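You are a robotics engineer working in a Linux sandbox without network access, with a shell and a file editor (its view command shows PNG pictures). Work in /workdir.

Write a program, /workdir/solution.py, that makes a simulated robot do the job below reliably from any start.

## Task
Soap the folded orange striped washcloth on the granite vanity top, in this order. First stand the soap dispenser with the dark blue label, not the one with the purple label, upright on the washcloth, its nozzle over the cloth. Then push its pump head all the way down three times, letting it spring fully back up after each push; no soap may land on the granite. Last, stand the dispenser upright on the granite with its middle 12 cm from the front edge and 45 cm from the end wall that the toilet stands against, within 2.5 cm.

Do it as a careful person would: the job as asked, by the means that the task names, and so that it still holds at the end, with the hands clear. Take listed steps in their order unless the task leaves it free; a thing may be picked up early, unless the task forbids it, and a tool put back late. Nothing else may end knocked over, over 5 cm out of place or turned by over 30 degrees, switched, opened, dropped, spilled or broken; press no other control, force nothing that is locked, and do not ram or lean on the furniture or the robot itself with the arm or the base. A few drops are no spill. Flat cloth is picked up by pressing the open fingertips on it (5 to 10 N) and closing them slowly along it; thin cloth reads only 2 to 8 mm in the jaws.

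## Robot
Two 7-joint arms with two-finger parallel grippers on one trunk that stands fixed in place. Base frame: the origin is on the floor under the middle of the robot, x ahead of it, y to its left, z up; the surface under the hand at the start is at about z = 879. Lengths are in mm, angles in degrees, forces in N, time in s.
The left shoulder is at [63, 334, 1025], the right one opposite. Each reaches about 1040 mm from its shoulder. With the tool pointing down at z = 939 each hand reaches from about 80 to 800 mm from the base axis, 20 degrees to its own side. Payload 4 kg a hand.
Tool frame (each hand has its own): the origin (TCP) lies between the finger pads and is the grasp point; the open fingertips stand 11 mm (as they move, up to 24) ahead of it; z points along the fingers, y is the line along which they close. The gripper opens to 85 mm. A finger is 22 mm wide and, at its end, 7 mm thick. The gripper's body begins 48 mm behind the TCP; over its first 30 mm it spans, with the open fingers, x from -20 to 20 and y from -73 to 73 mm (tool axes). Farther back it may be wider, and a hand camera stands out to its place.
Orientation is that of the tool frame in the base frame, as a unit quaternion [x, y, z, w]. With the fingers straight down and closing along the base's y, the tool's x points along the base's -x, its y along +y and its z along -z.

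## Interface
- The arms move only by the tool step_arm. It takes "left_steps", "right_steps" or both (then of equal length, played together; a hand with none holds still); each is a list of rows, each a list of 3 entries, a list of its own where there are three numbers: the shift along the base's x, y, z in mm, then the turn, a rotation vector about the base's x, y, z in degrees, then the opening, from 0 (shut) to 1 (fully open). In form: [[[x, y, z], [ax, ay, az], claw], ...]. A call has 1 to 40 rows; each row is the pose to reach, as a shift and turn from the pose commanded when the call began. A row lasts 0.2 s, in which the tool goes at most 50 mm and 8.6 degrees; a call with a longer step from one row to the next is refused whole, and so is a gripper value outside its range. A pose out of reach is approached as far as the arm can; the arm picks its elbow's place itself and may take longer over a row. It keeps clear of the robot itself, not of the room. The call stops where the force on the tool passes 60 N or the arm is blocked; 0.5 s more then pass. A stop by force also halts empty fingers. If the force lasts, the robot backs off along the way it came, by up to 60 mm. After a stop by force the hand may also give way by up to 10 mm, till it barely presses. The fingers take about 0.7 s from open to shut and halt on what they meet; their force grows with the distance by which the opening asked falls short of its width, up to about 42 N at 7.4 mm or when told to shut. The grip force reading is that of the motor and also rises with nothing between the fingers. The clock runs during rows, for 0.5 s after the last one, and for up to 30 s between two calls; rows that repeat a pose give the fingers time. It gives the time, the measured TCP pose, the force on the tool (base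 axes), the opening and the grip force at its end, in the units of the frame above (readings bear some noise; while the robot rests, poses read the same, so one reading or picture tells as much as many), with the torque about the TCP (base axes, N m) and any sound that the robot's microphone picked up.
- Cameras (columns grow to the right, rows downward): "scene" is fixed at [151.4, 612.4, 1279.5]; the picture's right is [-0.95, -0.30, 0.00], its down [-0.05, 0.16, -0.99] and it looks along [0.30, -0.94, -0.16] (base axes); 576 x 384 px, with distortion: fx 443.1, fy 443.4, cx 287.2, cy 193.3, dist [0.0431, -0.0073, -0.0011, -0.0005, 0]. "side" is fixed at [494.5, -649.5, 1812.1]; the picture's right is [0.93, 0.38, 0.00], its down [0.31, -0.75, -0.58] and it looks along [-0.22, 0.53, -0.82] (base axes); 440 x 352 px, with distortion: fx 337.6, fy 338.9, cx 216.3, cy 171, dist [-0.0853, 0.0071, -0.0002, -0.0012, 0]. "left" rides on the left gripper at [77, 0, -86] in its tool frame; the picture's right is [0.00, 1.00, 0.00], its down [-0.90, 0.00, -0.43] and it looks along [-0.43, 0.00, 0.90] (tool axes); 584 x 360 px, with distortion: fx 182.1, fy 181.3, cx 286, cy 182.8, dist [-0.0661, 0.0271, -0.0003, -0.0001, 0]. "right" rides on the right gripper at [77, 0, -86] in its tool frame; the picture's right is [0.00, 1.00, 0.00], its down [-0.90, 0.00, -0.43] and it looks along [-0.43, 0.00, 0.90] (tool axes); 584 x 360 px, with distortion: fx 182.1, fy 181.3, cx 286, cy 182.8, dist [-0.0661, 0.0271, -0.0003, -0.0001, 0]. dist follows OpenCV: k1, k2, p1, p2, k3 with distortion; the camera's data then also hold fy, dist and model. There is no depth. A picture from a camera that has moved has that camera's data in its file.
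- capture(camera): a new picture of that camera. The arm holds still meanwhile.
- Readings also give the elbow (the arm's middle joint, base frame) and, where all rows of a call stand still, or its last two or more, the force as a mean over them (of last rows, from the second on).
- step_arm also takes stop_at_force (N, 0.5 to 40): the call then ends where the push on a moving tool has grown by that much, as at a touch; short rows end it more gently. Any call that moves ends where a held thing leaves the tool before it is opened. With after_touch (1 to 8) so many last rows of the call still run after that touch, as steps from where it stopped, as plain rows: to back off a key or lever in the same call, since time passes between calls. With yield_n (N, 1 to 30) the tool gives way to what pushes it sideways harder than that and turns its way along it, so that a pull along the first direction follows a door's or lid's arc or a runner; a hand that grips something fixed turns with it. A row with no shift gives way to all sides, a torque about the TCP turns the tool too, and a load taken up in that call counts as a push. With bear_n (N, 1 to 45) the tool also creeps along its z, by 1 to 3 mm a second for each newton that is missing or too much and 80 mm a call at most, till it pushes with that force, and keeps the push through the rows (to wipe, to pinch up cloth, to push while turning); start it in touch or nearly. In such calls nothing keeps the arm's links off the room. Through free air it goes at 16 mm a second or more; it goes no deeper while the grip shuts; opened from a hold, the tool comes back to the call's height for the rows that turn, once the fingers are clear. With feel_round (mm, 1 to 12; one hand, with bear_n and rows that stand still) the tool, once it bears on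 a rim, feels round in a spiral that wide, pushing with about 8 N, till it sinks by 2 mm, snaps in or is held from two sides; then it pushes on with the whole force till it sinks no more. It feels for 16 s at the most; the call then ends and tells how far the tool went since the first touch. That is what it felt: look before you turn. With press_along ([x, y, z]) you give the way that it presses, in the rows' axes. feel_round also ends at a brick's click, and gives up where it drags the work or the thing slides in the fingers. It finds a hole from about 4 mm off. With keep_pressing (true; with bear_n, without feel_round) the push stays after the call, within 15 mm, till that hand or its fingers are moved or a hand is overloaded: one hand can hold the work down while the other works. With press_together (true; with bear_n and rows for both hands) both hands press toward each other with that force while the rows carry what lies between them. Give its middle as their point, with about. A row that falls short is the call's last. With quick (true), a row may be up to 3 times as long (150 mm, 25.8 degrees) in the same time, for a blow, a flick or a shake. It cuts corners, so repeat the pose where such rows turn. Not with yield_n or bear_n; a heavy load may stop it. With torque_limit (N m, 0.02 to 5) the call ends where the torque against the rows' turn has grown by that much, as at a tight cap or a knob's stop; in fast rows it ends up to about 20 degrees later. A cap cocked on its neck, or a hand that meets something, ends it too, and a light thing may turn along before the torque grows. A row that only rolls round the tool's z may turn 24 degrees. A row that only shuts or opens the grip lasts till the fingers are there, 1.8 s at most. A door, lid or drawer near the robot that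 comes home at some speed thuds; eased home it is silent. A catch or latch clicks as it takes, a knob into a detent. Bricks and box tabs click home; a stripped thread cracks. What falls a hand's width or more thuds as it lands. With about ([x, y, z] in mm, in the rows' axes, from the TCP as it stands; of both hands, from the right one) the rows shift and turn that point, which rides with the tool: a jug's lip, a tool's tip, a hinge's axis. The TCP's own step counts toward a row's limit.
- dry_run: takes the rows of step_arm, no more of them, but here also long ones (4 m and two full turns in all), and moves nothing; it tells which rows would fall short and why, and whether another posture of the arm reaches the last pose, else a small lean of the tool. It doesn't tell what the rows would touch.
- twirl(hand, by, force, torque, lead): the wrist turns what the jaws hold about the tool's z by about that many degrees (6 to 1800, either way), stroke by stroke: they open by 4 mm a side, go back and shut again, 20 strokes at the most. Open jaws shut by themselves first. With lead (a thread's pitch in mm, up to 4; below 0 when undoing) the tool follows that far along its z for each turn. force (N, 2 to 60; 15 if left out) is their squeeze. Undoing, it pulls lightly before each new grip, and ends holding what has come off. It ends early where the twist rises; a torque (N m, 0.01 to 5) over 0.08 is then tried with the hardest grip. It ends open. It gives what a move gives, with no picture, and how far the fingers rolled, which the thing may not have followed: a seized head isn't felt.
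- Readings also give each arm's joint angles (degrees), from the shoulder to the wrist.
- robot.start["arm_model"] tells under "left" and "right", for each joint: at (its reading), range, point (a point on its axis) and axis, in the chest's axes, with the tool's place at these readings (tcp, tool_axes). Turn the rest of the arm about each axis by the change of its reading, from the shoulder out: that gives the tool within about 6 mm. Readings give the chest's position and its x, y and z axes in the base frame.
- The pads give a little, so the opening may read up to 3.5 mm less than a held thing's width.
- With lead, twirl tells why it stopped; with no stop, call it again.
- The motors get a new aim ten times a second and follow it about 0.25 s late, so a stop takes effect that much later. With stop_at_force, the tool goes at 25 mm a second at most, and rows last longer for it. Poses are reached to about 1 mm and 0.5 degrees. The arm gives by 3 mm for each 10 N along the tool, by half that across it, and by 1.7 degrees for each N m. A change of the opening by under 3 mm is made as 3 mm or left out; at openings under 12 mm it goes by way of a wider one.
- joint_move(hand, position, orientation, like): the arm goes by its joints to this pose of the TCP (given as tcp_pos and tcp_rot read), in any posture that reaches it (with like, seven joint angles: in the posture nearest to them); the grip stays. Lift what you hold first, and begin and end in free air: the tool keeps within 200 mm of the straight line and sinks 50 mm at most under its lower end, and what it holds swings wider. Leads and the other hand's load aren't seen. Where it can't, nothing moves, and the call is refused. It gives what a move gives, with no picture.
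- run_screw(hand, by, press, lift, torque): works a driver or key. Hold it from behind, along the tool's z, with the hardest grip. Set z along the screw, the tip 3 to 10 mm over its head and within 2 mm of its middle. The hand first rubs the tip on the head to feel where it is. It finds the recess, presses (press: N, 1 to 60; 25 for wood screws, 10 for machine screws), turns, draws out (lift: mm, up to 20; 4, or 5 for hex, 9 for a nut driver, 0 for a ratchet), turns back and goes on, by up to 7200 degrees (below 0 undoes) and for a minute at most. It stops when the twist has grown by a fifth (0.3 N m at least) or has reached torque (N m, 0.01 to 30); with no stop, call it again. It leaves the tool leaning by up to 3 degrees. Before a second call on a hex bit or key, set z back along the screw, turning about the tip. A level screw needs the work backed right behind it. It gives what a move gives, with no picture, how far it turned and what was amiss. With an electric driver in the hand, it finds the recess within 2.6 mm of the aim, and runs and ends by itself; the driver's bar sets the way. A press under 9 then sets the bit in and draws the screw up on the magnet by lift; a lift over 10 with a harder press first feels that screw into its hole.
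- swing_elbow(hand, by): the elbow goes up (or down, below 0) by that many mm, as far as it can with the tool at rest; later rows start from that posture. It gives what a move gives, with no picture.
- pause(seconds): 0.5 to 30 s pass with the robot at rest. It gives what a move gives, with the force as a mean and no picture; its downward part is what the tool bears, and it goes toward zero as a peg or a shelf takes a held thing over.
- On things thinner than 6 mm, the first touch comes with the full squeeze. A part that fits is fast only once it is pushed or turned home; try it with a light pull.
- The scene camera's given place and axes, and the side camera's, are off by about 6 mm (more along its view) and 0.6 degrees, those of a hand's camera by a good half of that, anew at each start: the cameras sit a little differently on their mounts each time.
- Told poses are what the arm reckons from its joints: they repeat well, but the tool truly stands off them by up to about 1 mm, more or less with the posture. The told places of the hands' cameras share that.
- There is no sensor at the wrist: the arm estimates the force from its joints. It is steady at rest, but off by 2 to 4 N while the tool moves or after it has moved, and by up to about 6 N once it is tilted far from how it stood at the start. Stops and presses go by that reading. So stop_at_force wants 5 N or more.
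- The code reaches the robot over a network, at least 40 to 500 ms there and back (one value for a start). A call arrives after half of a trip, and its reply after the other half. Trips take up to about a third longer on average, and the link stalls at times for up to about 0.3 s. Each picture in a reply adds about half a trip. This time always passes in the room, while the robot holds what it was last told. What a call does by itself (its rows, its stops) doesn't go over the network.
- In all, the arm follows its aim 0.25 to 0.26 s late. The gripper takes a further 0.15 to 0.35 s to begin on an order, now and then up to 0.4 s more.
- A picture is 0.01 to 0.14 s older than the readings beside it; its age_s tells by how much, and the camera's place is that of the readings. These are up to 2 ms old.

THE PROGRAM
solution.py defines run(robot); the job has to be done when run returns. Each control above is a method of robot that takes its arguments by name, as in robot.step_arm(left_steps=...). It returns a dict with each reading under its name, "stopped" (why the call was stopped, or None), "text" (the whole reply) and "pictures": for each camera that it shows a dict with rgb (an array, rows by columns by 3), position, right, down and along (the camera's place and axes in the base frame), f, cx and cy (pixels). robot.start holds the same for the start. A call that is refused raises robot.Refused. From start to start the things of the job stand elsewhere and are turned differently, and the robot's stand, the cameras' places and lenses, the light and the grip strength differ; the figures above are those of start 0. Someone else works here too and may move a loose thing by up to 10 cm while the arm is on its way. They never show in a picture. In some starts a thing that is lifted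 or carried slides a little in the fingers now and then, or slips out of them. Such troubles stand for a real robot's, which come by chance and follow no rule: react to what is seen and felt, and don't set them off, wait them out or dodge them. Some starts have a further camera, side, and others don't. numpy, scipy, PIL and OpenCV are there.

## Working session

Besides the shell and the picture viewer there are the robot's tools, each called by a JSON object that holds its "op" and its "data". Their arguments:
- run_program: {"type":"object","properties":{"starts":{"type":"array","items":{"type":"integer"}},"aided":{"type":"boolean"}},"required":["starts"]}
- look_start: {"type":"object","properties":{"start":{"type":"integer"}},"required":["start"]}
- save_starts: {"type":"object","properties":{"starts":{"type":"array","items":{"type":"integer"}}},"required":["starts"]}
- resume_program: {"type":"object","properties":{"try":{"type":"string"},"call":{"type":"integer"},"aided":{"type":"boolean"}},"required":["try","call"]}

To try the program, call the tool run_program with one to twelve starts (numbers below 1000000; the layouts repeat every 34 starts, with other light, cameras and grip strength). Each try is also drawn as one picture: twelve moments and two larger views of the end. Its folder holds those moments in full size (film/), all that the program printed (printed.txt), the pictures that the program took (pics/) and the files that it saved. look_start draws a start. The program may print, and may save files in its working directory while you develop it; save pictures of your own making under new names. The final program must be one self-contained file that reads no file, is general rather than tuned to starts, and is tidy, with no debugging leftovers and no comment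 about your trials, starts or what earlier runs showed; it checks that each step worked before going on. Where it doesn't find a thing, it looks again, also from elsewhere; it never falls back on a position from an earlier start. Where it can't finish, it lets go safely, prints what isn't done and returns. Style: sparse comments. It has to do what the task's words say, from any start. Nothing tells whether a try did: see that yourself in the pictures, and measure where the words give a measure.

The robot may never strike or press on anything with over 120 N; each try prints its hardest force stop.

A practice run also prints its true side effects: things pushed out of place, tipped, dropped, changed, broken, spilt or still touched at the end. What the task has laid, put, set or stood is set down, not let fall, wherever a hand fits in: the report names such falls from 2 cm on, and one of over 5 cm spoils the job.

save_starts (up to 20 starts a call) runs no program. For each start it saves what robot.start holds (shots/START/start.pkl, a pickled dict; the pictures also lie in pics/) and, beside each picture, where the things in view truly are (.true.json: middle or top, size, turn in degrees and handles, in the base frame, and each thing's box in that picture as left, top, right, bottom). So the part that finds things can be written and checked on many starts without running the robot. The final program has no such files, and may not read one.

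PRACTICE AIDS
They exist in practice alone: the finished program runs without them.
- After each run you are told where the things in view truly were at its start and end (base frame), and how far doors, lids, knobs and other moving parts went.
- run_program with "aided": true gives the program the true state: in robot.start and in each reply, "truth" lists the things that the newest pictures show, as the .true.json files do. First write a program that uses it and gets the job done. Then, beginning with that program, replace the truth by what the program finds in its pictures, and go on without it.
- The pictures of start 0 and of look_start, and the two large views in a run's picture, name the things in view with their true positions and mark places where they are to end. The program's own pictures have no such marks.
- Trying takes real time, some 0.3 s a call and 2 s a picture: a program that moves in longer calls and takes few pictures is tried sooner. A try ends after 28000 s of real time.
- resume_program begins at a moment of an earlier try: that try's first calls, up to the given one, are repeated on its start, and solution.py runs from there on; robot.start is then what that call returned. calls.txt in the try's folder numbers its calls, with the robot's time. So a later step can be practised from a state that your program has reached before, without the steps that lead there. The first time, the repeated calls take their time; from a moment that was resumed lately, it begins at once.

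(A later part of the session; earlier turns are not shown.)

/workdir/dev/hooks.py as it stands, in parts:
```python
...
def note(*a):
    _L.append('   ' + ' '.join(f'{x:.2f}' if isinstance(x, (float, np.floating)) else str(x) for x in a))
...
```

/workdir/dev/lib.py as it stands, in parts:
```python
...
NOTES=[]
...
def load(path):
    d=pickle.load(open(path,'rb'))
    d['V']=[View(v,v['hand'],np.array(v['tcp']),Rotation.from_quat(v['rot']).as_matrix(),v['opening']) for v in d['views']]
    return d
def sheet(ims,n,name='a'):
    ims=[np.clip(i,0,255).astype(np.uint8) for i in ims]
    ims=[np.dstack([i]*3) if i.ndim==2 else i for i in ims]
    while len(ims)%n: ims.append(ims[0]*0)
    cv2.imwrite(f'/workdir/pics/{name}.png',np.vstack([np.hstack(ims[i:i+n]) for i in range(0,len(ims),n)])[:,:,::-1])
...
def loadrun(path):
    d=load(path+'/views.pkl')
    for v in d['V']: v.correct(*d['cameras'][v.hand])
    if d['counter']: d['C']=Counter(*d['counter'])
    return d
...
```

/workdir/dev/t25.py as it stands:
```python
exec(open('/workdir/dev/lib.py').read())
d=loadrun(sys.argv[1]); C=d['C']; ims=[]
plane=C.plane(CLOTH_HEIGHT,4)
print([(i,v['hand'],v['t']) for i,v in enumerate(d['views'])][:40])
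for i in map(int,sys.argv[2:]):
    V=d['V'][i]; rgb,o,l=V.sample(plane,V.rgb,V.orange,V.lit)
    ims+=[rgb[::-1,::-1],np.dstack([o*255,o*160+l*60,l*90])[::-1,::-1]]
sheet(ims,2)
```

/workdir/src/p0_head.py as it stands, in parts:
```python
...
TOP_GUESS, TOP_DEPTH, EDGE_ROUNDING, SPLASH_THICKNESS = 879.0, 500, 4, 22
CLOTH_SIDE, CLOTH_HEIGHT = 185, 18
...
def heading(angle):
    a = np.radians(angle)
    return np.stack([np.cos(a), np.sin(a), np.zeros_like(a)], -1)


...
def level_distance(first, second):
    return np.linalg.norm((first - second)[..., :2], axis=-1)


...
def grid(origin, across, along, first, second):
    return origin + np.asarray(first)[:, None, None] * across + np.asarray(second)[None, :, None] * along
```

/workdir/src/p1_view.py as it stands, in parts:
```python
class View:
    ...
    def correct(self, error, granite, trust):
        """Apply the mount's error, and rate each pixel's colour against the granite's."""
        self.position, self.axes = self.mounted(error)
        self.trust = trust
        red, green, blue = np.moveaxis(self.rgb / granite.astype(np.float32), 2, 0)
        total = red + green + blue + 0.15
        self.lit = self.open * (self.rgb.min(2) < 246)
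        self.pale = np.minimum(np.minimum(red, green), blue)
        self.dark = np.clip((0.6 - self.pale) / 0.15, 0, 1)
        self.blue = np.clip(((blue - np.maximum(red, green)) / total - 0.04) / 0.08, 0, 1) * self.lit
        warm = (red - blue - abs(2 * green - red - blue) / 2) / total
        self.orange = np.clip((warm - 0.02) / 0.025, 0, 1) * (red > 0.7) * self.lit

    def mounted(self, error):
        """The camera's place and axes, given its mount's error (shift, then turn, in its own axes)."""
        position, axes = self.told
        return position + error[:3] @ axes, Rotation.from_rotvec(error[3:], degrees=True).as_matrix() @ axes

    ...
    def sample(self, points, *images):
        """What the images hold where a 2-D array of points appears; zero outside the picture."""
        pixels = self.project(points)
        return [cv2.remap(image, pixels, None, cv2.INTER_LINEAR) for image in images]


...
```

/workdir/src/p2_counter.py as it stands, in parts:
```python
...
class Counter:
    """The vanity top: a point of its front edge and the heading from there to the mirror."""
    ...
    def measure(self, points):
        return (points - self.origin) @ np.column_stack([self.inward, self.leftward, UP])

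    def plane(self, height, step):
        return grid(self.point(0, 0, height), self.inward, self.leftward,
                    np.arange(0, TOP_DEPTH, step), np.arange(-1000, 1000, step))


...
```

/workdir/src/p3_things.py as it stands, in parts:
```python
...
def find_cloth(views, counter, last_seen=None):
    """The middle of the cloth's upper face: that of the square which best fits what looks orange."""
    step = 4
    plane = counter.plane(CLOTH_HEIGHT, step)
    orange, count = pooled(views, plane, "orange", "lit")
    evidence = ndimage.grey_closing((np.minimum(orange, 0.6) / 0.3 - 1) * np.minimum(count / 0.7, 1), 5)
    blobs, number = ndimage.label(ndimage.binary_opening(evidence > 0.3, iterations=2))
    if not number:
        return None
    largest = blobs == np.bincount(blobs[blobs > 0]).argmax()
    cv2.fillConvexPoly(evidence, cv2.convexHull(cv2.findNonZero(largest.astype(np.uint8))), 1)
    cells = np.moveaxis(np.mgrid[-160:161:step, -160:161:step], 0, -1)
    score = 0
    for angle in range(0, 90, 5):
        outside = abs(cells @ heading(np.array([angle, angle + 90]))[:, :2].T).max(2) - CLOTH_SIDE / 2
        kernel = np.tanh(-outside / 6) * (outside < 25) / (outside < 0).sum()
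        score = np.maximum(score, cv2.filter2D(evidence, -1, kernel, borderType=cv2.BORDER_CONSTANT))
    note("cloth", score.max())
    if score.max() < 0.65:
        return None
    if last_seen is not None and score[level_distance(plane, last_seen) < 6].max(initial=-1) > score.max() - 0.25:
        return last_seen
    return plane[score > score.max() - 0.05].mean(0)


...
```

View /workdir/pics/a.png

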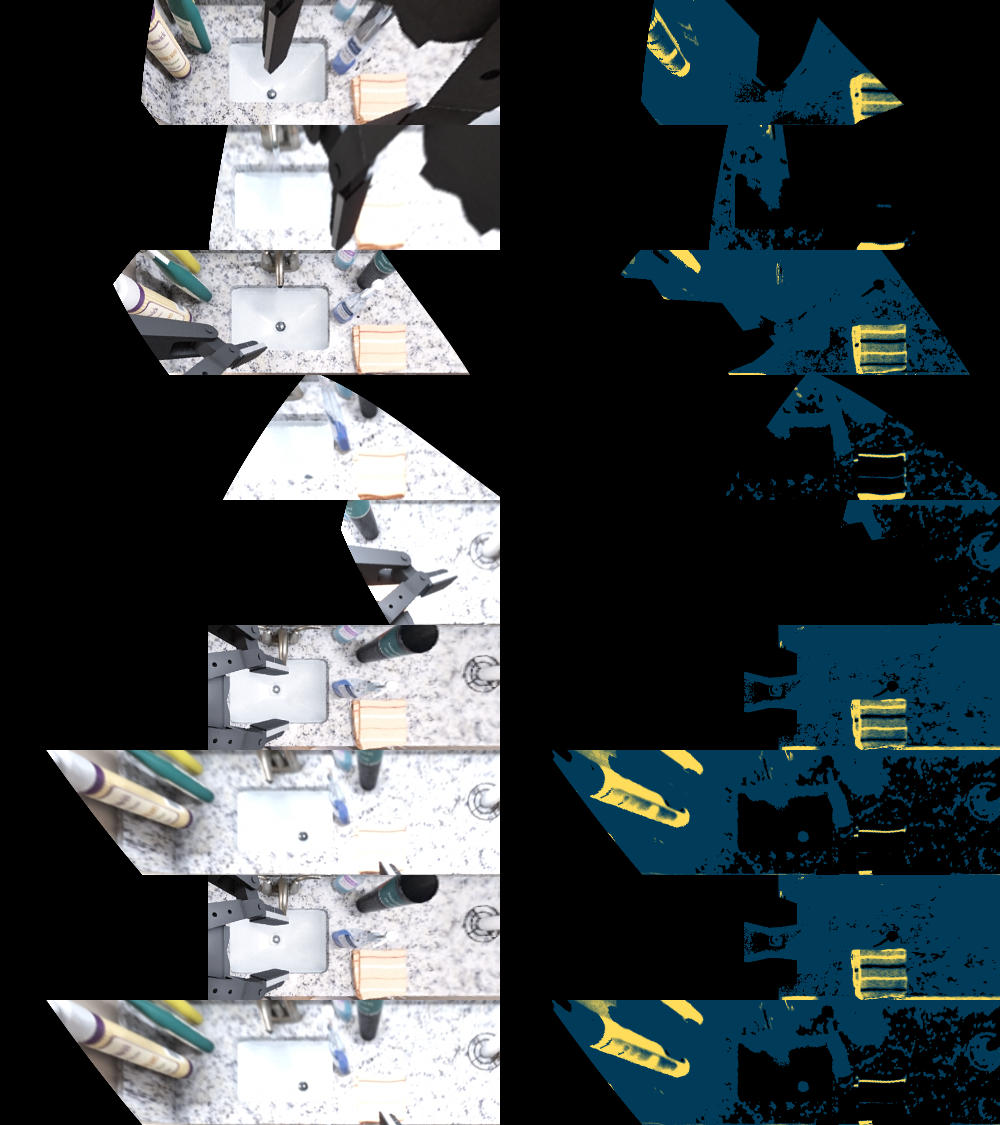

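```bash
cd /workdir && sed -i 's/^    ims+=\[rgb\[::-1,::-1\].*/    ims+=[cv2.resize(x[::-1,::-1][:,380:].astype(np.uint8),None,fx=2,fy=2) for x in (rgb,np.dstack([o*255,o*160+l*60,l*90]))]/; s/^sheet(ims,2)/sheet(ims,4)/' dev/t25.py && sed -i 's/\[:,380:\]/[:,310:460]/' dev/t25.py && python3 dev/t25.py runs/031_start343 9 10 11 12 20 21 23 24 25 26 27 28; grep -n "capture\|cloth" runs/031_start343/log.txt | sed -n 12,50p | cut -c1-80 | tr '\n' ';'
```

```text
[(0, 'left', 0), (1, 'right', 0), (2, 'left', 18.6), (3, 'right', 18.6), (4, 'right', 23.3), (5, 'right', 24.7), (6, 'right', 26.7), (7, 'left', 33.1), (8, 'right', 33.1), (9, 'left', 33.1), (10, 'right', 33.1), (11, 'left', 42.7), (12, 'right', 42.7), (13, 'right', 48.5), (14, 'right', 50.0), (15, 'right', 51.2), (16, 'right', 52.8), (17, 'right', 54.2), (18, 'right', 55.7), (19, 'right', 57.1), (20, 'right', 58.5), (21, 'left', 58.5), (22, 'right', 58.5), (23, 'right', 60.6), (24, 'left', 60.6), (25, 'right', 60.6), (26, 'left', 68.3), (27, 'right', 68.3), (28, 'left', 77.7), (29, 'right', 77.7), (30, 'left', 97.8), (31, 'right', 97.8), (32, 'left', 118.8), (33, 'right', 118.8), (34, 'left', 146.0), (35, 'right', 146.0), (36, 'right', 151.3), (37, 'right', 152.3), (38, 'right', 153.7), (39, 'right', 155.1)]
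34:   cloth 0.97;38:   ERR head 1.79 0.20 3.56 nozzle 4.00 cloth 0.33 6.86;49:29 capture left;50:30 capture right;51:   cloth 0.29;55:   ERR head 3.13 -0.51 2.02 nozzle 4.00 cloth 0.33 6.86;62:34 capture right;67:36 capture right;71:38 capture right;75:40 capture right;80:42 capture right;84:44 capture right;89:46 capture right;93:48 capture right;95:49 capture left;96:50 capture right;97:   cloth 0.79;98:   cloth 0.79;102:52 capture right;104:53 capture left;105:54 capture right;106:   cloth 0.59;114:58 capture left;115:59 capture right;116:   cloth 0.97;117:   cloth 0.73;121:   ERR head 2.08 -0.89 2.41 nozzle 1.00 cloth -31.01 29.07;130:66 capture left;131:67 capture right;135:   ERR head 2.08 -0.89 2.41 nozzle 1.00 cloth -31.01 29.07;151:80 capture left;152:81 capture right;156:   ERR head -0.92 2.11 2.41 nozzle 1.00 cloth -31.01 29.07;174:95 capture left;175:96 capture right;179:   ERR head 1.08 1.11 2.41 nozzle 1.00 cloth -31.01 29.07;203:115 capture left;204:116 capture right;205:   cloth 1.08;
```

View /workdir/pics/a.png

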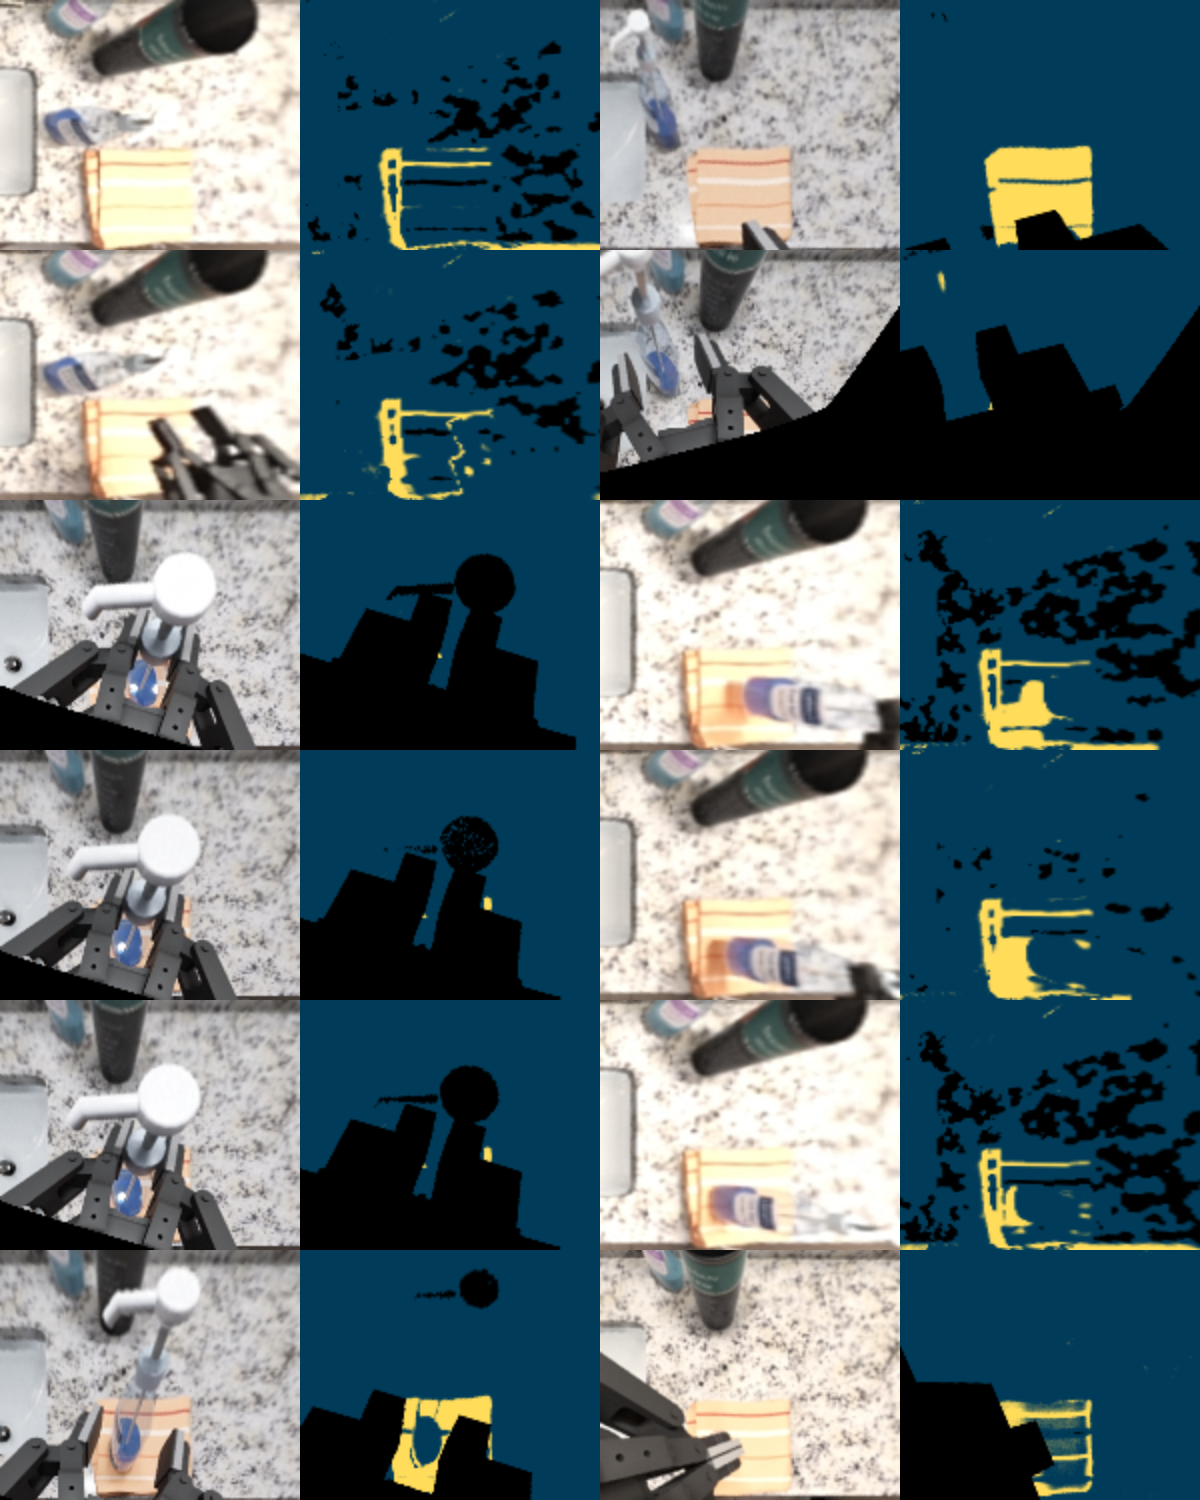

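```bash
cd /workdir && cat > dev/t26.py <<'E'
exec(open('/workdir/dev/lib.py').read())
# replay of cloth finding and tracking; argument: runs
rows=[]
for r in sorted(sum((glob.glob(f'runs/{p}/views.pkl') for p in sys.argv[1:]),[])):
    r=r[:-10]; d=loadrun(r); V,raw,C=d['V'],d['views'],d['C']
    if 'orange washcloth' not in raw[0]['truth'] or raw[0]['t']: continue
    true=np.array(raw[0]['truth']['orange washcloth']['centre'])
    pairs=[i for i in range(len(V)-1) if raw[i]['hand']=='left' and raw[i+1]['hand']=='right' and raw[i]['t']==raw[i+1]['t']]
    n=[i for i in pairs if i+2 in pairs and raw[i]['t']==raw[i+2]['t']][0]+4
    err=lambda c: 999 if c is None else int(level_distance(c,true))
    first=find_cloth(V[:4],C); s1=NOTES[-1][1]; cloth=find_cloth(V[:n],C)
    later=[i for i in pairs if i>=n-2 and (raw[i]['truth']['orange washcloth']['centre'][2]>880) and max(raw[i]['opening'],raw[i+1]['opening'])>5 and min(raw[i]['opening'],raw[i+1]['opening'])>5][:6]
    false=[]; 
    for i in later:
        c=find_cloth(V[i:i+2],C,cloth)
        if c is not None and c is not cloth: false.append((i,err(c)))
    res=[]
    for dist in (35,60,100):
        ok=0
        for a in (20,110,200,290):
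            c=cloth+dist*heading(a)
            for i in later[1:4]:
                k=find_cloth(V[i:i+2],C,c); c=c if k is None else k
            ok+=err(c)<25
        res.append(ok)
    print(r[5:],f'first {err(first)} {s1:.2f} pooled {err(cloth)} false {false} recovered {res}',flush=True)
E
time python3 dev/t26.py '031_*' '028_*' '019_*'
```

```text
019_start102 first 2 1.06 pooled 1 false [] recovered [0, 4, 4]
019_start103 first 2 1.12 pooled 0 false [] recovered [1, 4, 4]
019_start104 first 1 1.09 pooled 1 false [] recovered [0, 4, 4]
019_start107 first 1 1.12 pooled 1 false [] recovered [1, 4, 4]
019_start207 first 6 0.97 pooled 3 false [] recovered [0, 2, 0]
019_start86 first 2 1.12 pooled 2 false [] recovered [2, 4, 4]
028_start140 first 3 1.12 pooled 3 false [] recovered [0, 4, 4]
028_start241 first 5 1.00 pooled 5 false [] recovered [1, 4, 4]
028_start37 first 7 0.97 pooled 1084 false [(11, 5), (13, 20), (24, 8), (28, 10), (30, 23)] recovered [4, 4, 4]
028_start85 first 1 1.10 pooled 1 false [] recovered [0, 4, 4]
028_start87 first 3 1.06 pooled 4 false [] recovered [0, 4, 4]
028_start88 first 2 1.12 pooled 2 false [] recovered [0, 4, 4]
031_start241 first 6 1.00 pooled 5 false [] recovered [1, 4, 4]
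031_start275 first 12 0.96 pooled 6 false [] recovered [2, 4, 4]
031_start309 first 5 1.01 pooled 4 false [] recovered [1, 4, 4]
031_start343 first 7 0.98 pooled 6 false [(21, 37)] recovered [0, 0, 0]
031_start37 first 7 0.97 pooled 1084 false [] recovered [0, 0, 0]
031_start377 first 1 1.02 pooled 2 false [] recovered [2, 4, 4]
real	1m5.515s
user	1m5.049s
sys	0m0.569s
```

```bash
cd /workdir && python3 - <<'E'
p='src/p1_view.py'; s=open(p).read()
old="""        warm = (red - blue - abs(2 * green - red - blue) / 2) / total
"""
new="""        # Where its red is burnt out, orange looks yellow.
        off_hue = np.minimum(green - (red + blue) / 2, self.rgb[..., 0] < 250)
        warm = (red - blue - abs(off_hue)) / total
"""
assert old in s; open(p,'w').write(s.replace(old,new))
p='src/p3_things.py'; s=open(p).read()
old=s[s.index("    blobs, number = ndimage.label("):s.index("    return plane[score > score.max() - 0.05].mean(0)")]
new='''    solid = ndimage.binary_opening(evidence > 0.3, iterations=2).astype(np.uint8)
    for outline in cv2.findContours(solid, cv2.RETR_EXTERNAL, cv2.CHAIN_APPROX_SIMPLE)[0]:
        if max(cv2.minAreaRect(outline)[1]) * step < 1.4 * CLOTH_SIDE:
            cv2.fillConvexPoly(evidence, cv2.convexHull(outline), 1)
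    cells = np.moveaxis(np.mgrid[-160:161:step, -160:161:step], 0, -1)
    score, cover = 0, 0
    for angle in range(0, 90, 5):
        outside = abs(cells @ heading(np.array([angle, angle + 90]))[:, :2].T).max(2) - CLOTH_SIDE / 2
        square = (outside < 0) / (outside < 0).sum()
        edged = np.tanh(-outside / 6) * (outside < 25) * square.max()
        score = np.maximum(score, cv2.filter2D(evidence, -1, edged, borderType=cv2.BORDER_CONSTANT))
        cover = np.maximum(cover, cv2.filter2D(solid, cv2.CV_32F, square, borderType=cv2.BORDER_CONSTANT))
    if last_seen is not None:
        moved = level_distance(plane, last_seen)
        score *= moved < CLOTH_SIDE
    note("cloth", score.max())
    if score.max() < 0.65:
        return None
    # Things in front can only hide orange, so it takes orange in a new place to show that the cloth has moved.
    if last_seen is not None and cover.flat[score.argmax()] < cover[moved < 8].max(initial=0) + 0.07:
        return last_seen
'''
open(p,'w').write(s.replace(old,new))
E
time python3 dev/t26.py '031_*' '028_*' '019_*' '018_*'
```

```text
018_start139 first 5 0.98 pooled 3 false [(13, 52)] recovered [0, 0, 0]
018_start78 first 3 1.06 pooled 2 false [] recovered [3, 4, 4]
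018_start80 first 1 1.07 pooled 1 false [] recovered [3, 4, 4]
018_start82 first 2 1.04 pooled 1 false [] recovered [3, 4, 4]
018_start83 first 3 1.04 pooled 4 false [] recovered [2, 4, 4]
018_start84 first 1 1.06 pooled 2 false [] recovered [3, 4, 4]
019_start102 first 2 1.06 pooled 1 false [] recovered [4, 4, 4]
019_start103 first 1 1.07 pooled 1 false [] recovered [4, 4, 4]
019_start104 first 2 1.08 pooled 2 false [] recovered [3, 4, 4]
019_start107 first 2 1.06 pooled 1 false [] recovered [4, 4, 4]
019_start207 first 6 0.97 pooled 3 false [] recovered [1, 2, 0]
019_start86 first 3 1.06 pooled 3 false [] recovered [4, 4, 4]
028_start140 first 4 1.07 pooled 3 false [] recovered [4, 4, 4]
028_start241 first 8 0.97 pooled 5 false [] recovered [2, 4, 4]
028_start37 first 6 0.97 pooled 6 false [] recovered [4, 4, 4]
028_start85 first 2 1.05 pooled 2 false [] recovered [2, 4, 4]
028_start87 first 3 1.03 pooled 4 false [] recovered [4, 4, 4]
028_start88 first 3 1.07 pooled 2 false [] recovered [3, 4, 4]
031_start241 first 8 0.97 pooled 5 false [] recovered [2, 4, 4]
031_start275 first 12 0.96 pooled 6 false [] recovered [3, 4, 4]
031_start309 first 8 0.98 pooled 5 false [] recovered [2, 4, 4]
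031_start343 first 6 0.98 pooled 6 false [(21, 35)] recovered [0, 0, 0]
031_start37 first 6 0.97 pooled 5 false [] recovered [1, 4, 4]
031_start377 first 5 0.99 pooled 2 false [] recovered [2, 4, 4]
real	2m14.825s
user	2m14.118s
sys	0m0.872s
```

```bash
cd /workdir && python3 dev/t25.py runs/031_start343 9 10 21 22 >/dev/null; cp pics/a.png pics/b.png; python3 dev/t25.py runs/018_start139 9 10 13 14 > /dev/null; python3 -c "
import cv2,numpy as np
cv2.imwrite('pics/a.png',np.vstack([cv2.imread('pics/b.png'),cv2.imread('pics/a.png')]))"; python3 - <<'E'
exec(open('/workdir/dev/lib.py').read())
for r,i in (('031_start343',21),('031_start343',9),('018_start139',13),('018_start139',14)):
    d=loadrun('runs/'+r); V=d['V'][i]; true=np.array(d['views'][0]['truth']['orange washcloth']['centre'])+[0,0,8.]
    pts=grid(true,d['C'].inward,d['C'].leftward,[-60,-20,40,80,140],[-60,60]); print(r,d['cameras'][V.hand][1:],V.sample(pts,V.rgb)[0].reshape(-1,3).tolist())
E
```

```text
031_start343 (array([193.38, 181.88, 171.1 ]), np.float64(0.8862985685071575)) [[255, 255, 239], [253, 226, 180], [156, 144, 163], [249, 215, 158], [237, 219, 204], [255, 255, 219], [255, 255, 217], [255, 255, 215], [255, 255, 244], [255, 254, 237]]
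031_start343 (array([193.38, 181.88, 171.1 ]), np.float64(0.8862985685071575)) [[255, 255, 235], [254, 255, 226], [248, 240, 188], [251, 238, 184], [254, 255, 216], [254, 254, 215], [255, 255, 207], [255, 255, 211], [255, 255, 254], [214, 209, 201]]
018_start139 (array([163.1 , 166.44, 166.45]), np.float64(1.0)) [[35, 33, 30], [237, 222, 204], [39, 36, 35], [223, 196, 166], [100, 106, 107], [233, 216, 192], [32, 30, 28], [235, 217, 191], [54, 59, 58], [60, 67, 81]]
018_start139 (array([158.67, 151.96, 143.37]), np.float64(1.0)) [[0, 0, 0], [0, 0, 0], [0, 0, 0], [0, 0, 0], [0, 0, 0], [0, 0, 0], [104, 103, 98], [0, 0, 0], [110, 104, 100], [146, 142, 134]]
```

View /workdir/pics/a.png

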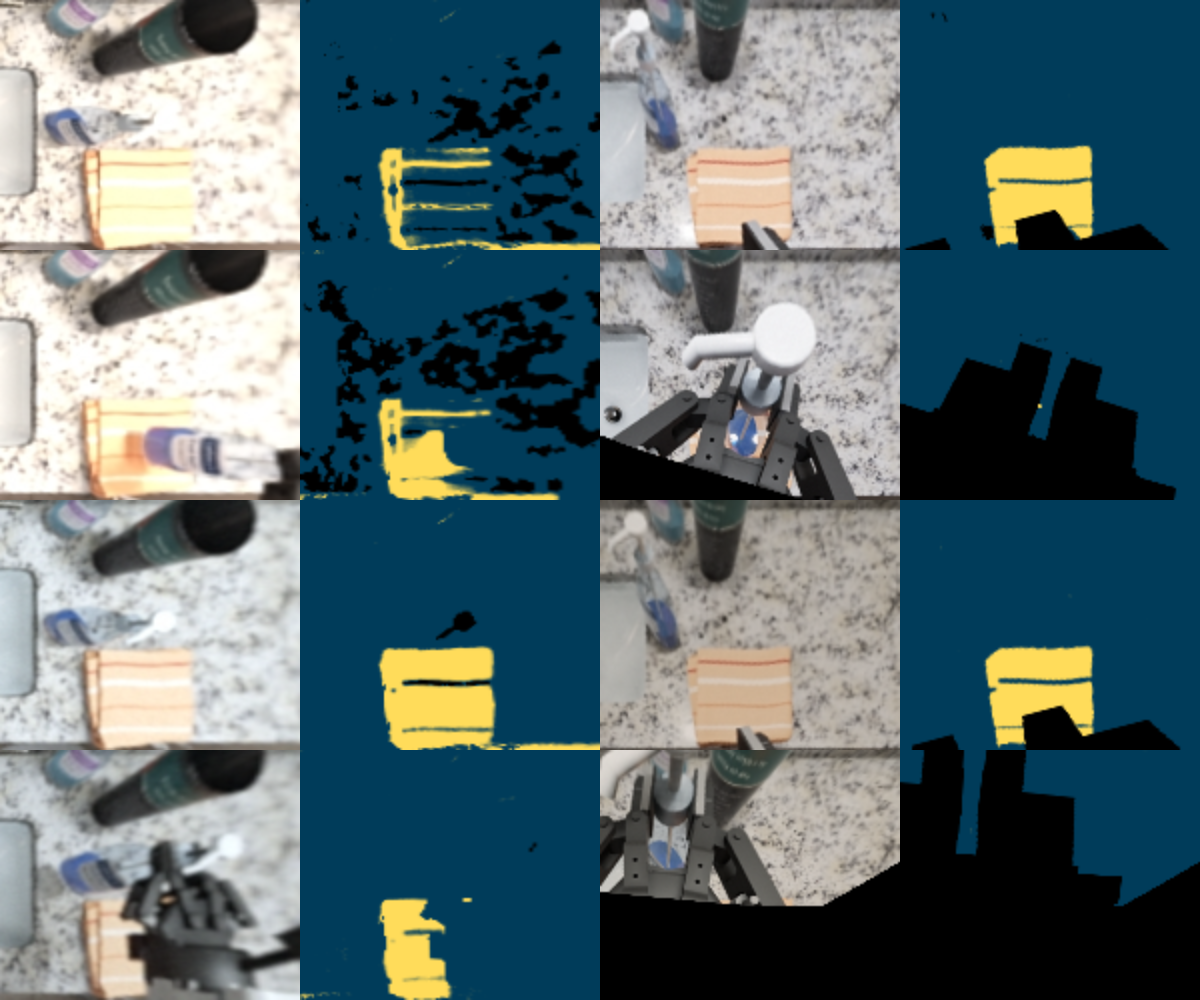

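```bash
cd /workdir && python3 - <<'E'
p='src/p1_view.py'; s=open(p).read()
old=s[s.index("        self.lit = self.open * (self.rgb.min(2) < 246)"):s.index("    def mounted(self, error):")]
new='''        self.pale = np.minimum(np.minimum(red, green), blue)
        self.dark = np.clip((0.6 - self.pale) / 0.15, 0, 1)
        self.blue = np.clip(((blue - np.maximum(red, green)) / total - 0.04) / 0.08, 0, 1) * self.open
        # Where its red is burnt out, orange looks yellow or white.
        burnt = self.rgb[..., 0] > 248
        warm = (red - blue - abs(np.minimum(green - (red + blue) / 2, ~burnt))) / total
        self.lit = self.open * (~burnt | (warm > 0.035))
        self.orange = np.clip((warm - 0.02) / 0.025, 0, 1) * (red > 0.7) * self.lit

'''
print(old); open(p,'w').write(s.replace(old,new))
p='src/p3_things.py'; s=open(p).read()
s=s.replace("cover[moved < 8].max(initial=0) + 0.07","cover[moved < 20].max(initial=0) + 0.05"); open(p,'w').write(s)
E
time python3 dev/t26.py '031_*' '028_*' '019_*' '018_*' '017_*'
```

```text
        self.lit = self.open * (self.rgb.min(2) < 246)
        self.pale = np.minimum(np.minimum(red, green), blue)
        self.dark = np.clip((0.6 - self.pale) / 0.15, 0, 1)
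        self.blue = np.clip(((blue - np.maximum(red, green)) / total - 0.04) / 0.08, 0, 1) * self.lit
        # Where its red is burnt out, orange looks yellow.
        off_hue = np.minimum(green - (red + blue) / 2, self.rgb[..., 0] < 250)
        warm = (red - blue - abs(off_hue)) / total
        self.orange = np.clip((warm - 0.02) / 0.025, 0, 1) * (red > 0.7) * self.lit


017_start105 first 7 0.97 pooled 4 false [] recovered [0, 1, 0]
017_start72 first 3 1.09 pooled 3 false [] recovered [1, 4, 4]
017_start76 first 2 1.04 pooled 2 false [] recovered [0, 4, 4]
017_start77 first 4 1.02 pooled 3 false [] recovered [1, 4, 4]
017_start78 first 3 1.06 pooled 2 false [] recovered [1, 4, 4]
017_start79 first 0 1.02 pooled 3 false [] recovered [0, 4, 4]
017_start80 first 1 1.07 pooled 1 false [] recovered [0, 4, 4]
017_start81 first 2 1.05 pooled 3 false [] recovered [0, 4, 4]
018_start139 first 5 0.98 pooled 3 false [] recovered [0, 0, 0]
018_start78 first 3 1.06 pooled 2 false [] recovered [0, 4, 4]
018_start80 first 1 1.07 pooled 1 false [] recovered [0, 4, 4]
018_start82 first 2 1.04 pooled 1 false [] recovered [0, 4, 4]
018_start83 first 3 1.05 pooled 4 false [] recovered [1, 4, 4]
018_start84 first 1 1.06 pooled 2 false [] recovered [1, 4, 4]
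019_start102 first 2 1.06 pooled 1 false [] recovered [3, 4, 4]
019_start103 first 1 1.07 pooled 1 false [] recovered [1, 4, 4]
019_start104 first 2 1.08 pooled 2 false [] recovered [2, 4, 4]
019_start107 first 2 1.06 pooled 1 false [] recovered [1, 4, 4]
019_start207 first 6 0.97 pooled 3 false [] recovered [0, 1, 0]
019_start86 first 3 1.06 pooled 3 false [] recovered [2, 4, 4]
028_start140 first 4 1.07 pooled 3 false [] recovered [3, 4, 4]
028_start241 first 8 0.97 pooled 5 false [] recovered [2, 4, 4]
028_start37 first 8 0.97 pooled 6 false [] recovered [2, 4, 4]
028_start85 first 2 1.05 pooled 2 false [] recovered [1, 4, 4]
028_start87 first 3 1.03 pooled 4 false [] recovered [1, 4, 4]
028_start88 first 3 1.07 pooled 2 false [] recovered [1, 4, 4]
031_start241 first 8 0.97 pooled 5 false [] recovered [2, 4, 4]
031_start275 first 12 0.96 pooled 6 false [] recovered [2, 4, 4]
031_start309 first 8 0.98 pooled 4 false [] recovered [2, 4, 4]
031_start343 first 10 0.97 pooled 7 false [] recovered [0, 0, 0]
031_start37 first 9 0.96 pooled 6 false [] recovered [0, 4, 4]
031_start377 first 5 0.99 pooled 2 false [] recovered [0, 1, 0]
real	3m3.740s
user	3m3.013s
sys	0m0.810s
```

```bash
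cd /workdir && python3 - <<'E'
p='src/p1_view.py'; s=open(p).read()
l="        self.blue = np.clip(((blue - np.maximum(red, green)) / total - 0.04) / 0.08, 0, 1) * self.open\n"
s=s.replace(l,'')
k="        self.orange = np.clip((warm - 0.02) / 0.025, 0, 1) * (red > 0.7) * self.lit\n"
s=s.replace(k,k+l.replace('self.open','self.lit')); open(p,'w').write(s)
E
grep -v capture runs/028_start140/log.txt | sed 's/q=\[[^]]*\]//' | sed -n '/choose_grasp/,$p' | head -42 | cut -c1-130; python3 - <<'E'
exec(open('/workdir/dev/lib.py').read())
d=loadrun('runs/028_start140'); raw=d['views']
for i,v in enumerate(raw[:20]):
    T=v['truth']; print(i,v['hand'],v['t'],T.get('cold faucet handle',{}).get('now'),T['blue soap bottle']['centre'],T['blue soap bottle']['yaw'])
print(raw[14]['truth']['cold faucet handle'], raw[14]['truth']['blue soap bottle'])
ims=[]
for i in (7,8,9,10,11,12):
    V=d['V'][i]; pl=grid(np.array([680,200,879+75.]),-heading(0),-heading(90),np.arange(-150,150,.75),np.arange(-150,150,.75))
    im=V.sample(pl,V.rgb)[0].copy()
    for p in d['obstacles']:
        if abs(p[2]-879-70)<25: cv2.circle(im,(int(200-(p[1]-200)/.75),int(200-(p[0]-680)/.75)),1,(255,0,0),-1)
    c=raw[0]['truth']['blue soap bottle']['centre']; cv2.ellipse(im,(int(200-(c[1]-200)/.75),int(200-(c[0]-680)/.75)),(int(40/.75),int(25/.75)),145-90,0,360,(0,200,0))
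    ims.append(im)
sheet(ims,3)
E
```

```text
> choose_grasp [[338.0, -71.0, 899.0]] {'skip': 0}
> watch ['left', [684.0, 175.0, 882.0], [338.0, -71.0, 899.0]] 
25 step_arm left t=43.1 p=[360.8, 310.9, 1240.3] F=[0.1, -0.9, -0.1] o=50.4/0.1  
   grasp right 49.37 40 43.66
> pick ['right', 49.0, 40] 
27 step_arm right t=46.1 p=[642.6, 127.9, 1160.8] F=[3.6, 0.0, 0.1] o=50.0/0.1  
28 step_arm right t=47.4 p=[642.9, 126.9, 1112.8] F=[2.2, -0.5, 0.2] o=50.4/0.0  
> locate [[684.0, 175.0, 882.0]] 
   cloth 1.03
   cloth 1.06
   soap 0.43
   head 1.80 685.86 174.55 1077.05
   nozzle 128.00 2.24 0.15
   ERR head 2.86 -0.45 0.05 nozzle 3.00 cloth 3.22 1.13
31 step_arm right t=50.9 p=[682.3, 171.3, 1039.9] F=[2.4, -0.2, 1.1] o=50.4/0.0  
32 step_arm right t=52.9 p=[682.4, 170.7, 1039.6] F=[1.7, -0.4, 2.0] o=26.3/36.1  
   rel 3.66 2.34 -78.60 165.60 1.00
> carry ['right', [686.0, 175.0, 879.0], 49.0, 40] 
33 step_arm right t=54.5 p=[683.2, 169.6, 1085.6] F=[2.7, -0.9, -1.7] o=26.3/36.1  
> check_hold ['right'] 
   slid 0 0.54 1 -2 0 true -0.5
> carry ['right', [620.0, 129.0, 879.0], 49.0, 40] 
35 step_arm right t=56.4 p=[649.3, 148.5, 1086.5] F=[1.6, 0.9, -0.5] o=26.3/35.6  
> check_hold ['right'] 
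   slid 0 0.70 0 -3 0 true -0.6
37 step_arm right t=58.5 p=[617.1, 124.1, 1085.4] F=[2.8, 0.8, -1.2] o=26.3/35.5  
!! slide [-0.0, -1.0, -1.0, 3.0, 0.0]
> check_hold ['right'] 
   slid 1 0.52 1 -1 -1 true 0.3
> carry ['right', [579.0, 128.0, 889.0], 49.0, 40] 
39 step_arm right t=60.1 p=[597.1, 124.6, 1087.0] F=[2.4, -0.3, -0.1] o=26.3/36.0  
> check_hold ['right'] 
   slid 2 0.56 1 -1 -2 true 0.9
41 step_arm right t=61.9 p=[575.0, 125.1, 1087.7] F=[1.8, 0.5, -1.4] o=26.3/35.7  
> check_hold ['right'] 
   slid 3 0.72 1 -2 -3 true 0.6
> carry ['right', [338.0, -72.0, 899.0], 44.0, 40] 
43 step_arm right t=63.8 p=[545.2, 98.9, 1088.9] F=[1.8, -0.3, -2.7] o=26.3/35.7  
> check_hold ['right'] 
   slid 1 0.81 1 -1 -1 true 0.8
45 step_arm right t=65.6 p=[514.8, 75.4, 1088.3] F=[3.0, 0.8, -0.6] o=26.3/36.5  
> check_hold ['right'] 
0 left 0 None [682.0, 176.0, 961.0] -145.0
1 right 0 None [682.0, 176.0, 961.0] -145.0
2 left 18.5 0.1 [682.0, 176.0, 961.0] -145.0
3 right 18.5 0.1 [682.0, 176.0, 961.0] -145.0
4 right 22.9 0.1 [682.0, 176.0, 961.0] -145.0
5 right 25.6 0.1 [682.0, 176.0, 961.0] -145.0
6 right 27.9 0.1 [682.0, 176.0, 961.0] -145.0
7 left 35.4 0.1 [682.0, 176.0, 961.0] -145.0
8 right 35.4 0.1 [682.0, 176.0, 961.0] -145.0
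9 left 35.4 0.1 [682.0, 176.0, 961.0] -145.0
10 right 35.4 0.1 [682.0, 176.0, 961.0] -145.0
11 left 47.4 0.1 [682.0, 176.0, 961.0] -145.0
12 right 47.4 0.1 [682.0, 176.0, 961.0] -145.0
13 right 54.5 1.0 [684.0, 174.0, 1007.0] -145.0
14 right 56.4 3.1 [650.0, 153.0, 1008.0] -145.0
15 right 58.5 3.1 [618.0, 128.0, 1006.0] -142.0
16 right 60.1 3.1 [598.0, 127.0, 1007.0] -142.0
17 right 61.9 3.1 [576.0, 128.0, 1008.0] -143.0
18 right 63.8 3.1 [546.0, 102.0, 1009.0] -144.0
19 right 65.6 3.1 [515.0, 79.0, 1008.0] -144.0
{'name': 'cold faucet handle', 'centre': [677.0, 262.0, 944.0], 'handles': [[672.0, 226.0, 974.0]], 'moves': 'turns', 'axis': [0.0, 0.0, -1.0], 'pivot': [678.0, 274.0, 919.0], 'now': 3.1, 'shut_open': [0.0, 75.0]} {'name': 'blue soap bottle', 'centre': [650.0, 153.0, 1008.0], 'size': [80.0, 51.0, 164.0], 'yaw': -145.0, 'tilt': 1, 'foot_top_z': [925.0, 1090.0]}
```

View /workdir/pics/a.png

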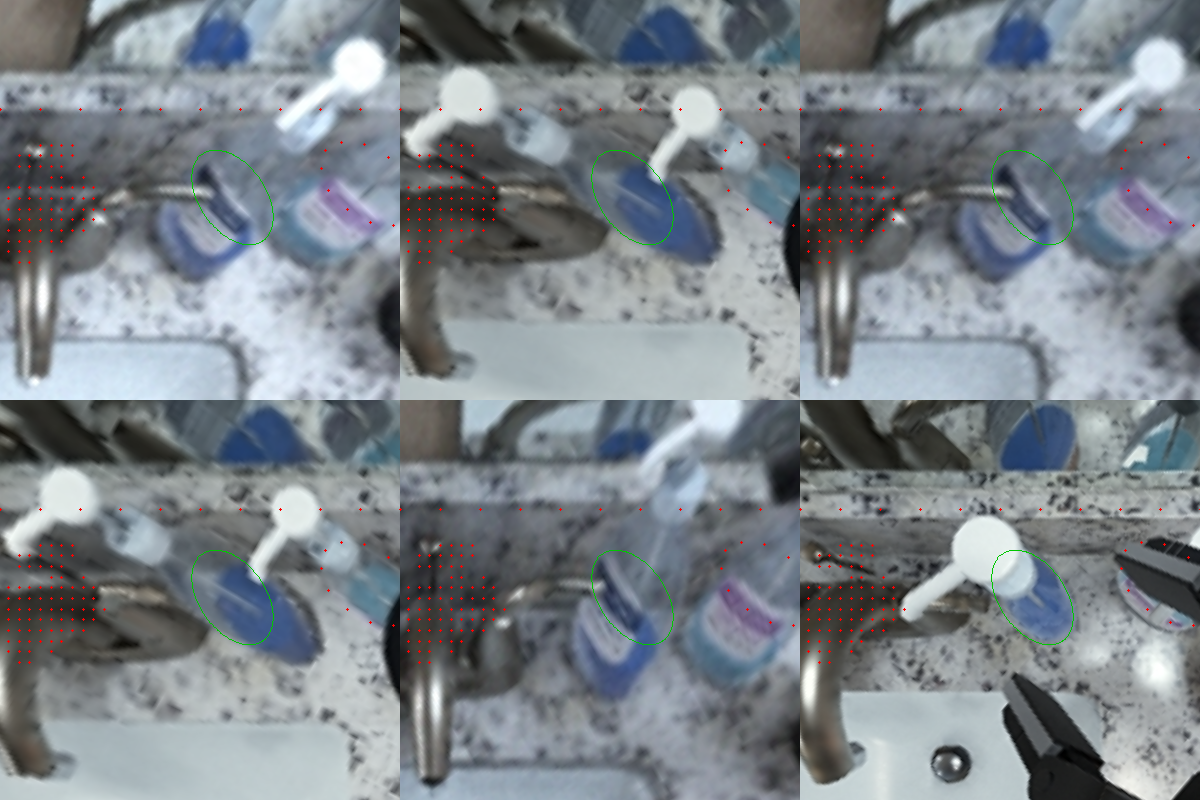

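```bash
cd /workdir && cat > dev/t27.py <<'E'
exec(open('/workdir/dev/lib.py').read())
for r in sorted(glob.glob('runs/01[5-9]_*/views.pkl')+glob.glob('runs/028*/views.pkl')+glob.glob('runs/03[1-9]*/views.pkl')):
    d=pickle.load(open(r,'rb')); O=d['obstacles']; C=Counter(*d['counter'])
    b=[v['truth']['blue soap bottle'] for v in d['views'] if 'blue soap bottle' in v['truth']][0]
    start=np.array(b['centre']); ahead=heading(b['yaw']-90.)
    m=C.measure(O); dark=O[(abs(m[:,2]/20-np.round(m[:,2]/20))<1e-6)&(m[:,0]<TOP_DEPTH)]
    dist=level_distance(dark,start); side=(dark-start)@ahead
    print(r[5:-10],start[:2],b['yaw'],'nearest',dist.min().round(),side[dist.argmin()].round(),'within130',((dist<130)&(side>0)).sum(),((dist<130)&(side<0)).sum(),'within160',((dist<160)&(side>0)).sum(),((dist<160)&(side<0)).sum())
E
python3 dev/t27.py
```

```text
015_start68 [429.  40.] -145.0 nearest 170.0 -159.0 within130 0 0 within160 0 0
015_start69 [458.  87.] -145.0 nearest 145.0 -134.0 within130 0 0 within160 0 35
015_start70 [633. 210.] -144.0 nearest 111.0 78.0 within130 23 0 within160 54 0
015_start71 [770. 251.] -100.0 nearest 121.0 -118.0 within130 0 9 within160 0 142
015_start72 [682. 176.] -145.0 nearest 103.0 88.0 within130 20 0 within160 77 6
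015_start73 [634. 217.] -143.0 nearest 88.0 65.0 within130 65 0 within160 103 0
015_start74 [633. 169.] -145.0 nearest 96.0 73.0 within130 43 0 within160 64 0
015_start75 [652. 115.] -145.0 nearest 117.0 97.0 within130 29 0 within160 133 79
017_start105 [770. 251.] -100.0 nearest 118.0 -116.0 within130 0 12 within160 0 188
017_start72 [682. 176.] -145.0 nearest 112.0 92.0 within130 27 0 within160 92 6
017_start76 [702. 115.] -145.0 nearest 101.0 77.0 within130 12 0 within160 112 58
017_start77 [652. 165.] -145.0 nearest 123.0 99.0 within130 6 0 within160 72 98
017_start78 [652. 115.] -145.0 nearest 110.0 78.0 within130 16 0 within160 66 66
017_start79 [702. 115.] -145.0 nearest 111.0 80.0 within130 18 0 within160 98 55
017_start80 [652. 165.] -145.0 nearest 106.0 81.0 within130 14 0 within160 61 62
017_start81 [652. 115.] -145.0 nearest 111.0 79.0 within130 18 0 within160 75 61
018_start139 [770. 251.] -100.0 nearest 123.0 -120.0 within130 0 10 within160 0 168
018_start78 [652. 115.] -145.0 nearest 111.0 78.0 within130 21 0 within160 88 68
018_start80 [652. 165.] -145.0 nearest 122.0 98.0 within130 14 0 within160 65 66
018_start82 [702. 115.] -145.0 nearest 110.0 78.0 within130 28 0 within160 157 71
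018_start83 [652. 165.] -145.0 nearest 115.0 87.0 within130 15 0 within160 84 93
018_start84 [702. 115.] -145.0 nearest 111.0 79.0 within130 14 0 within160 104 58
019_start102 [429.  40.] -145.0 nearest 168.0 -158.0 within130 0 0 within160 0 0
019_start103 [458.  87.] -145.0 nearest 143.0 -140.0 within130 0 0 within160 0 37
019_start104 [633. 210.] -144.0 nearest 89.0 57.0 within130 56 0 within160 102 0
019_start107 [634. 217.] -143.0 nearest 87.0 67.0 within130 54 0 within160 75 0
019_start207 [770. 251.] -100.0 nearest 118.0 -116.0 within130 0 10 within160 0 189
019_start86 [652. 165.] -145.0 nearest 115.0 92.0 within130 21 0 within160 88 60
028_start140 [682. 176.] -145.0 nearest 96.0 79.0 within130 71 0 within160 183 5
028_start241 [770. 251.] -100.0 nearest 120.0 -114.0 within130 0 7 within160 0 158
028_start37 [770. 251.] -100.0 nearest 124.0 -121.0 within130 0 3 within160 0 85
028_start85 [652. 165.] -145.0 nearest 107.0 81.0 within130 17 0 within160 74 59
028_start87 [652. 165.] -145.0 nearest 123.0 102.0 within130 6 0 within160 53 97
028_start88 [652. 165.] -145.0 nearest 115.0 93.0 within130 14 0 within160 73 53
031_start241 [770. 251.] -100.0 nearest 120.0 -114.0 within130 0 7 within160 0 157
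031_start275 [770. 251.] -100.0 nearest 124.0 -122.0 within130 0 6 within160 0 166
031_start309 [770. 251.] -100.0 nearest 120.0 -114.0 within130 0 5 within160 0 173
031_start343 [770. 251.] -100.0 nearest 123.0 -119.0 within130 0 6 within160 0 161
031_start37 [770. 251.] -100.0 nearest 124.0 -121.0 within130 0 5 within160 0 88
031_start377 [770. 251.] -100.0 nearest 119.0 -116.0 within130 0 6 within160 0 161
```

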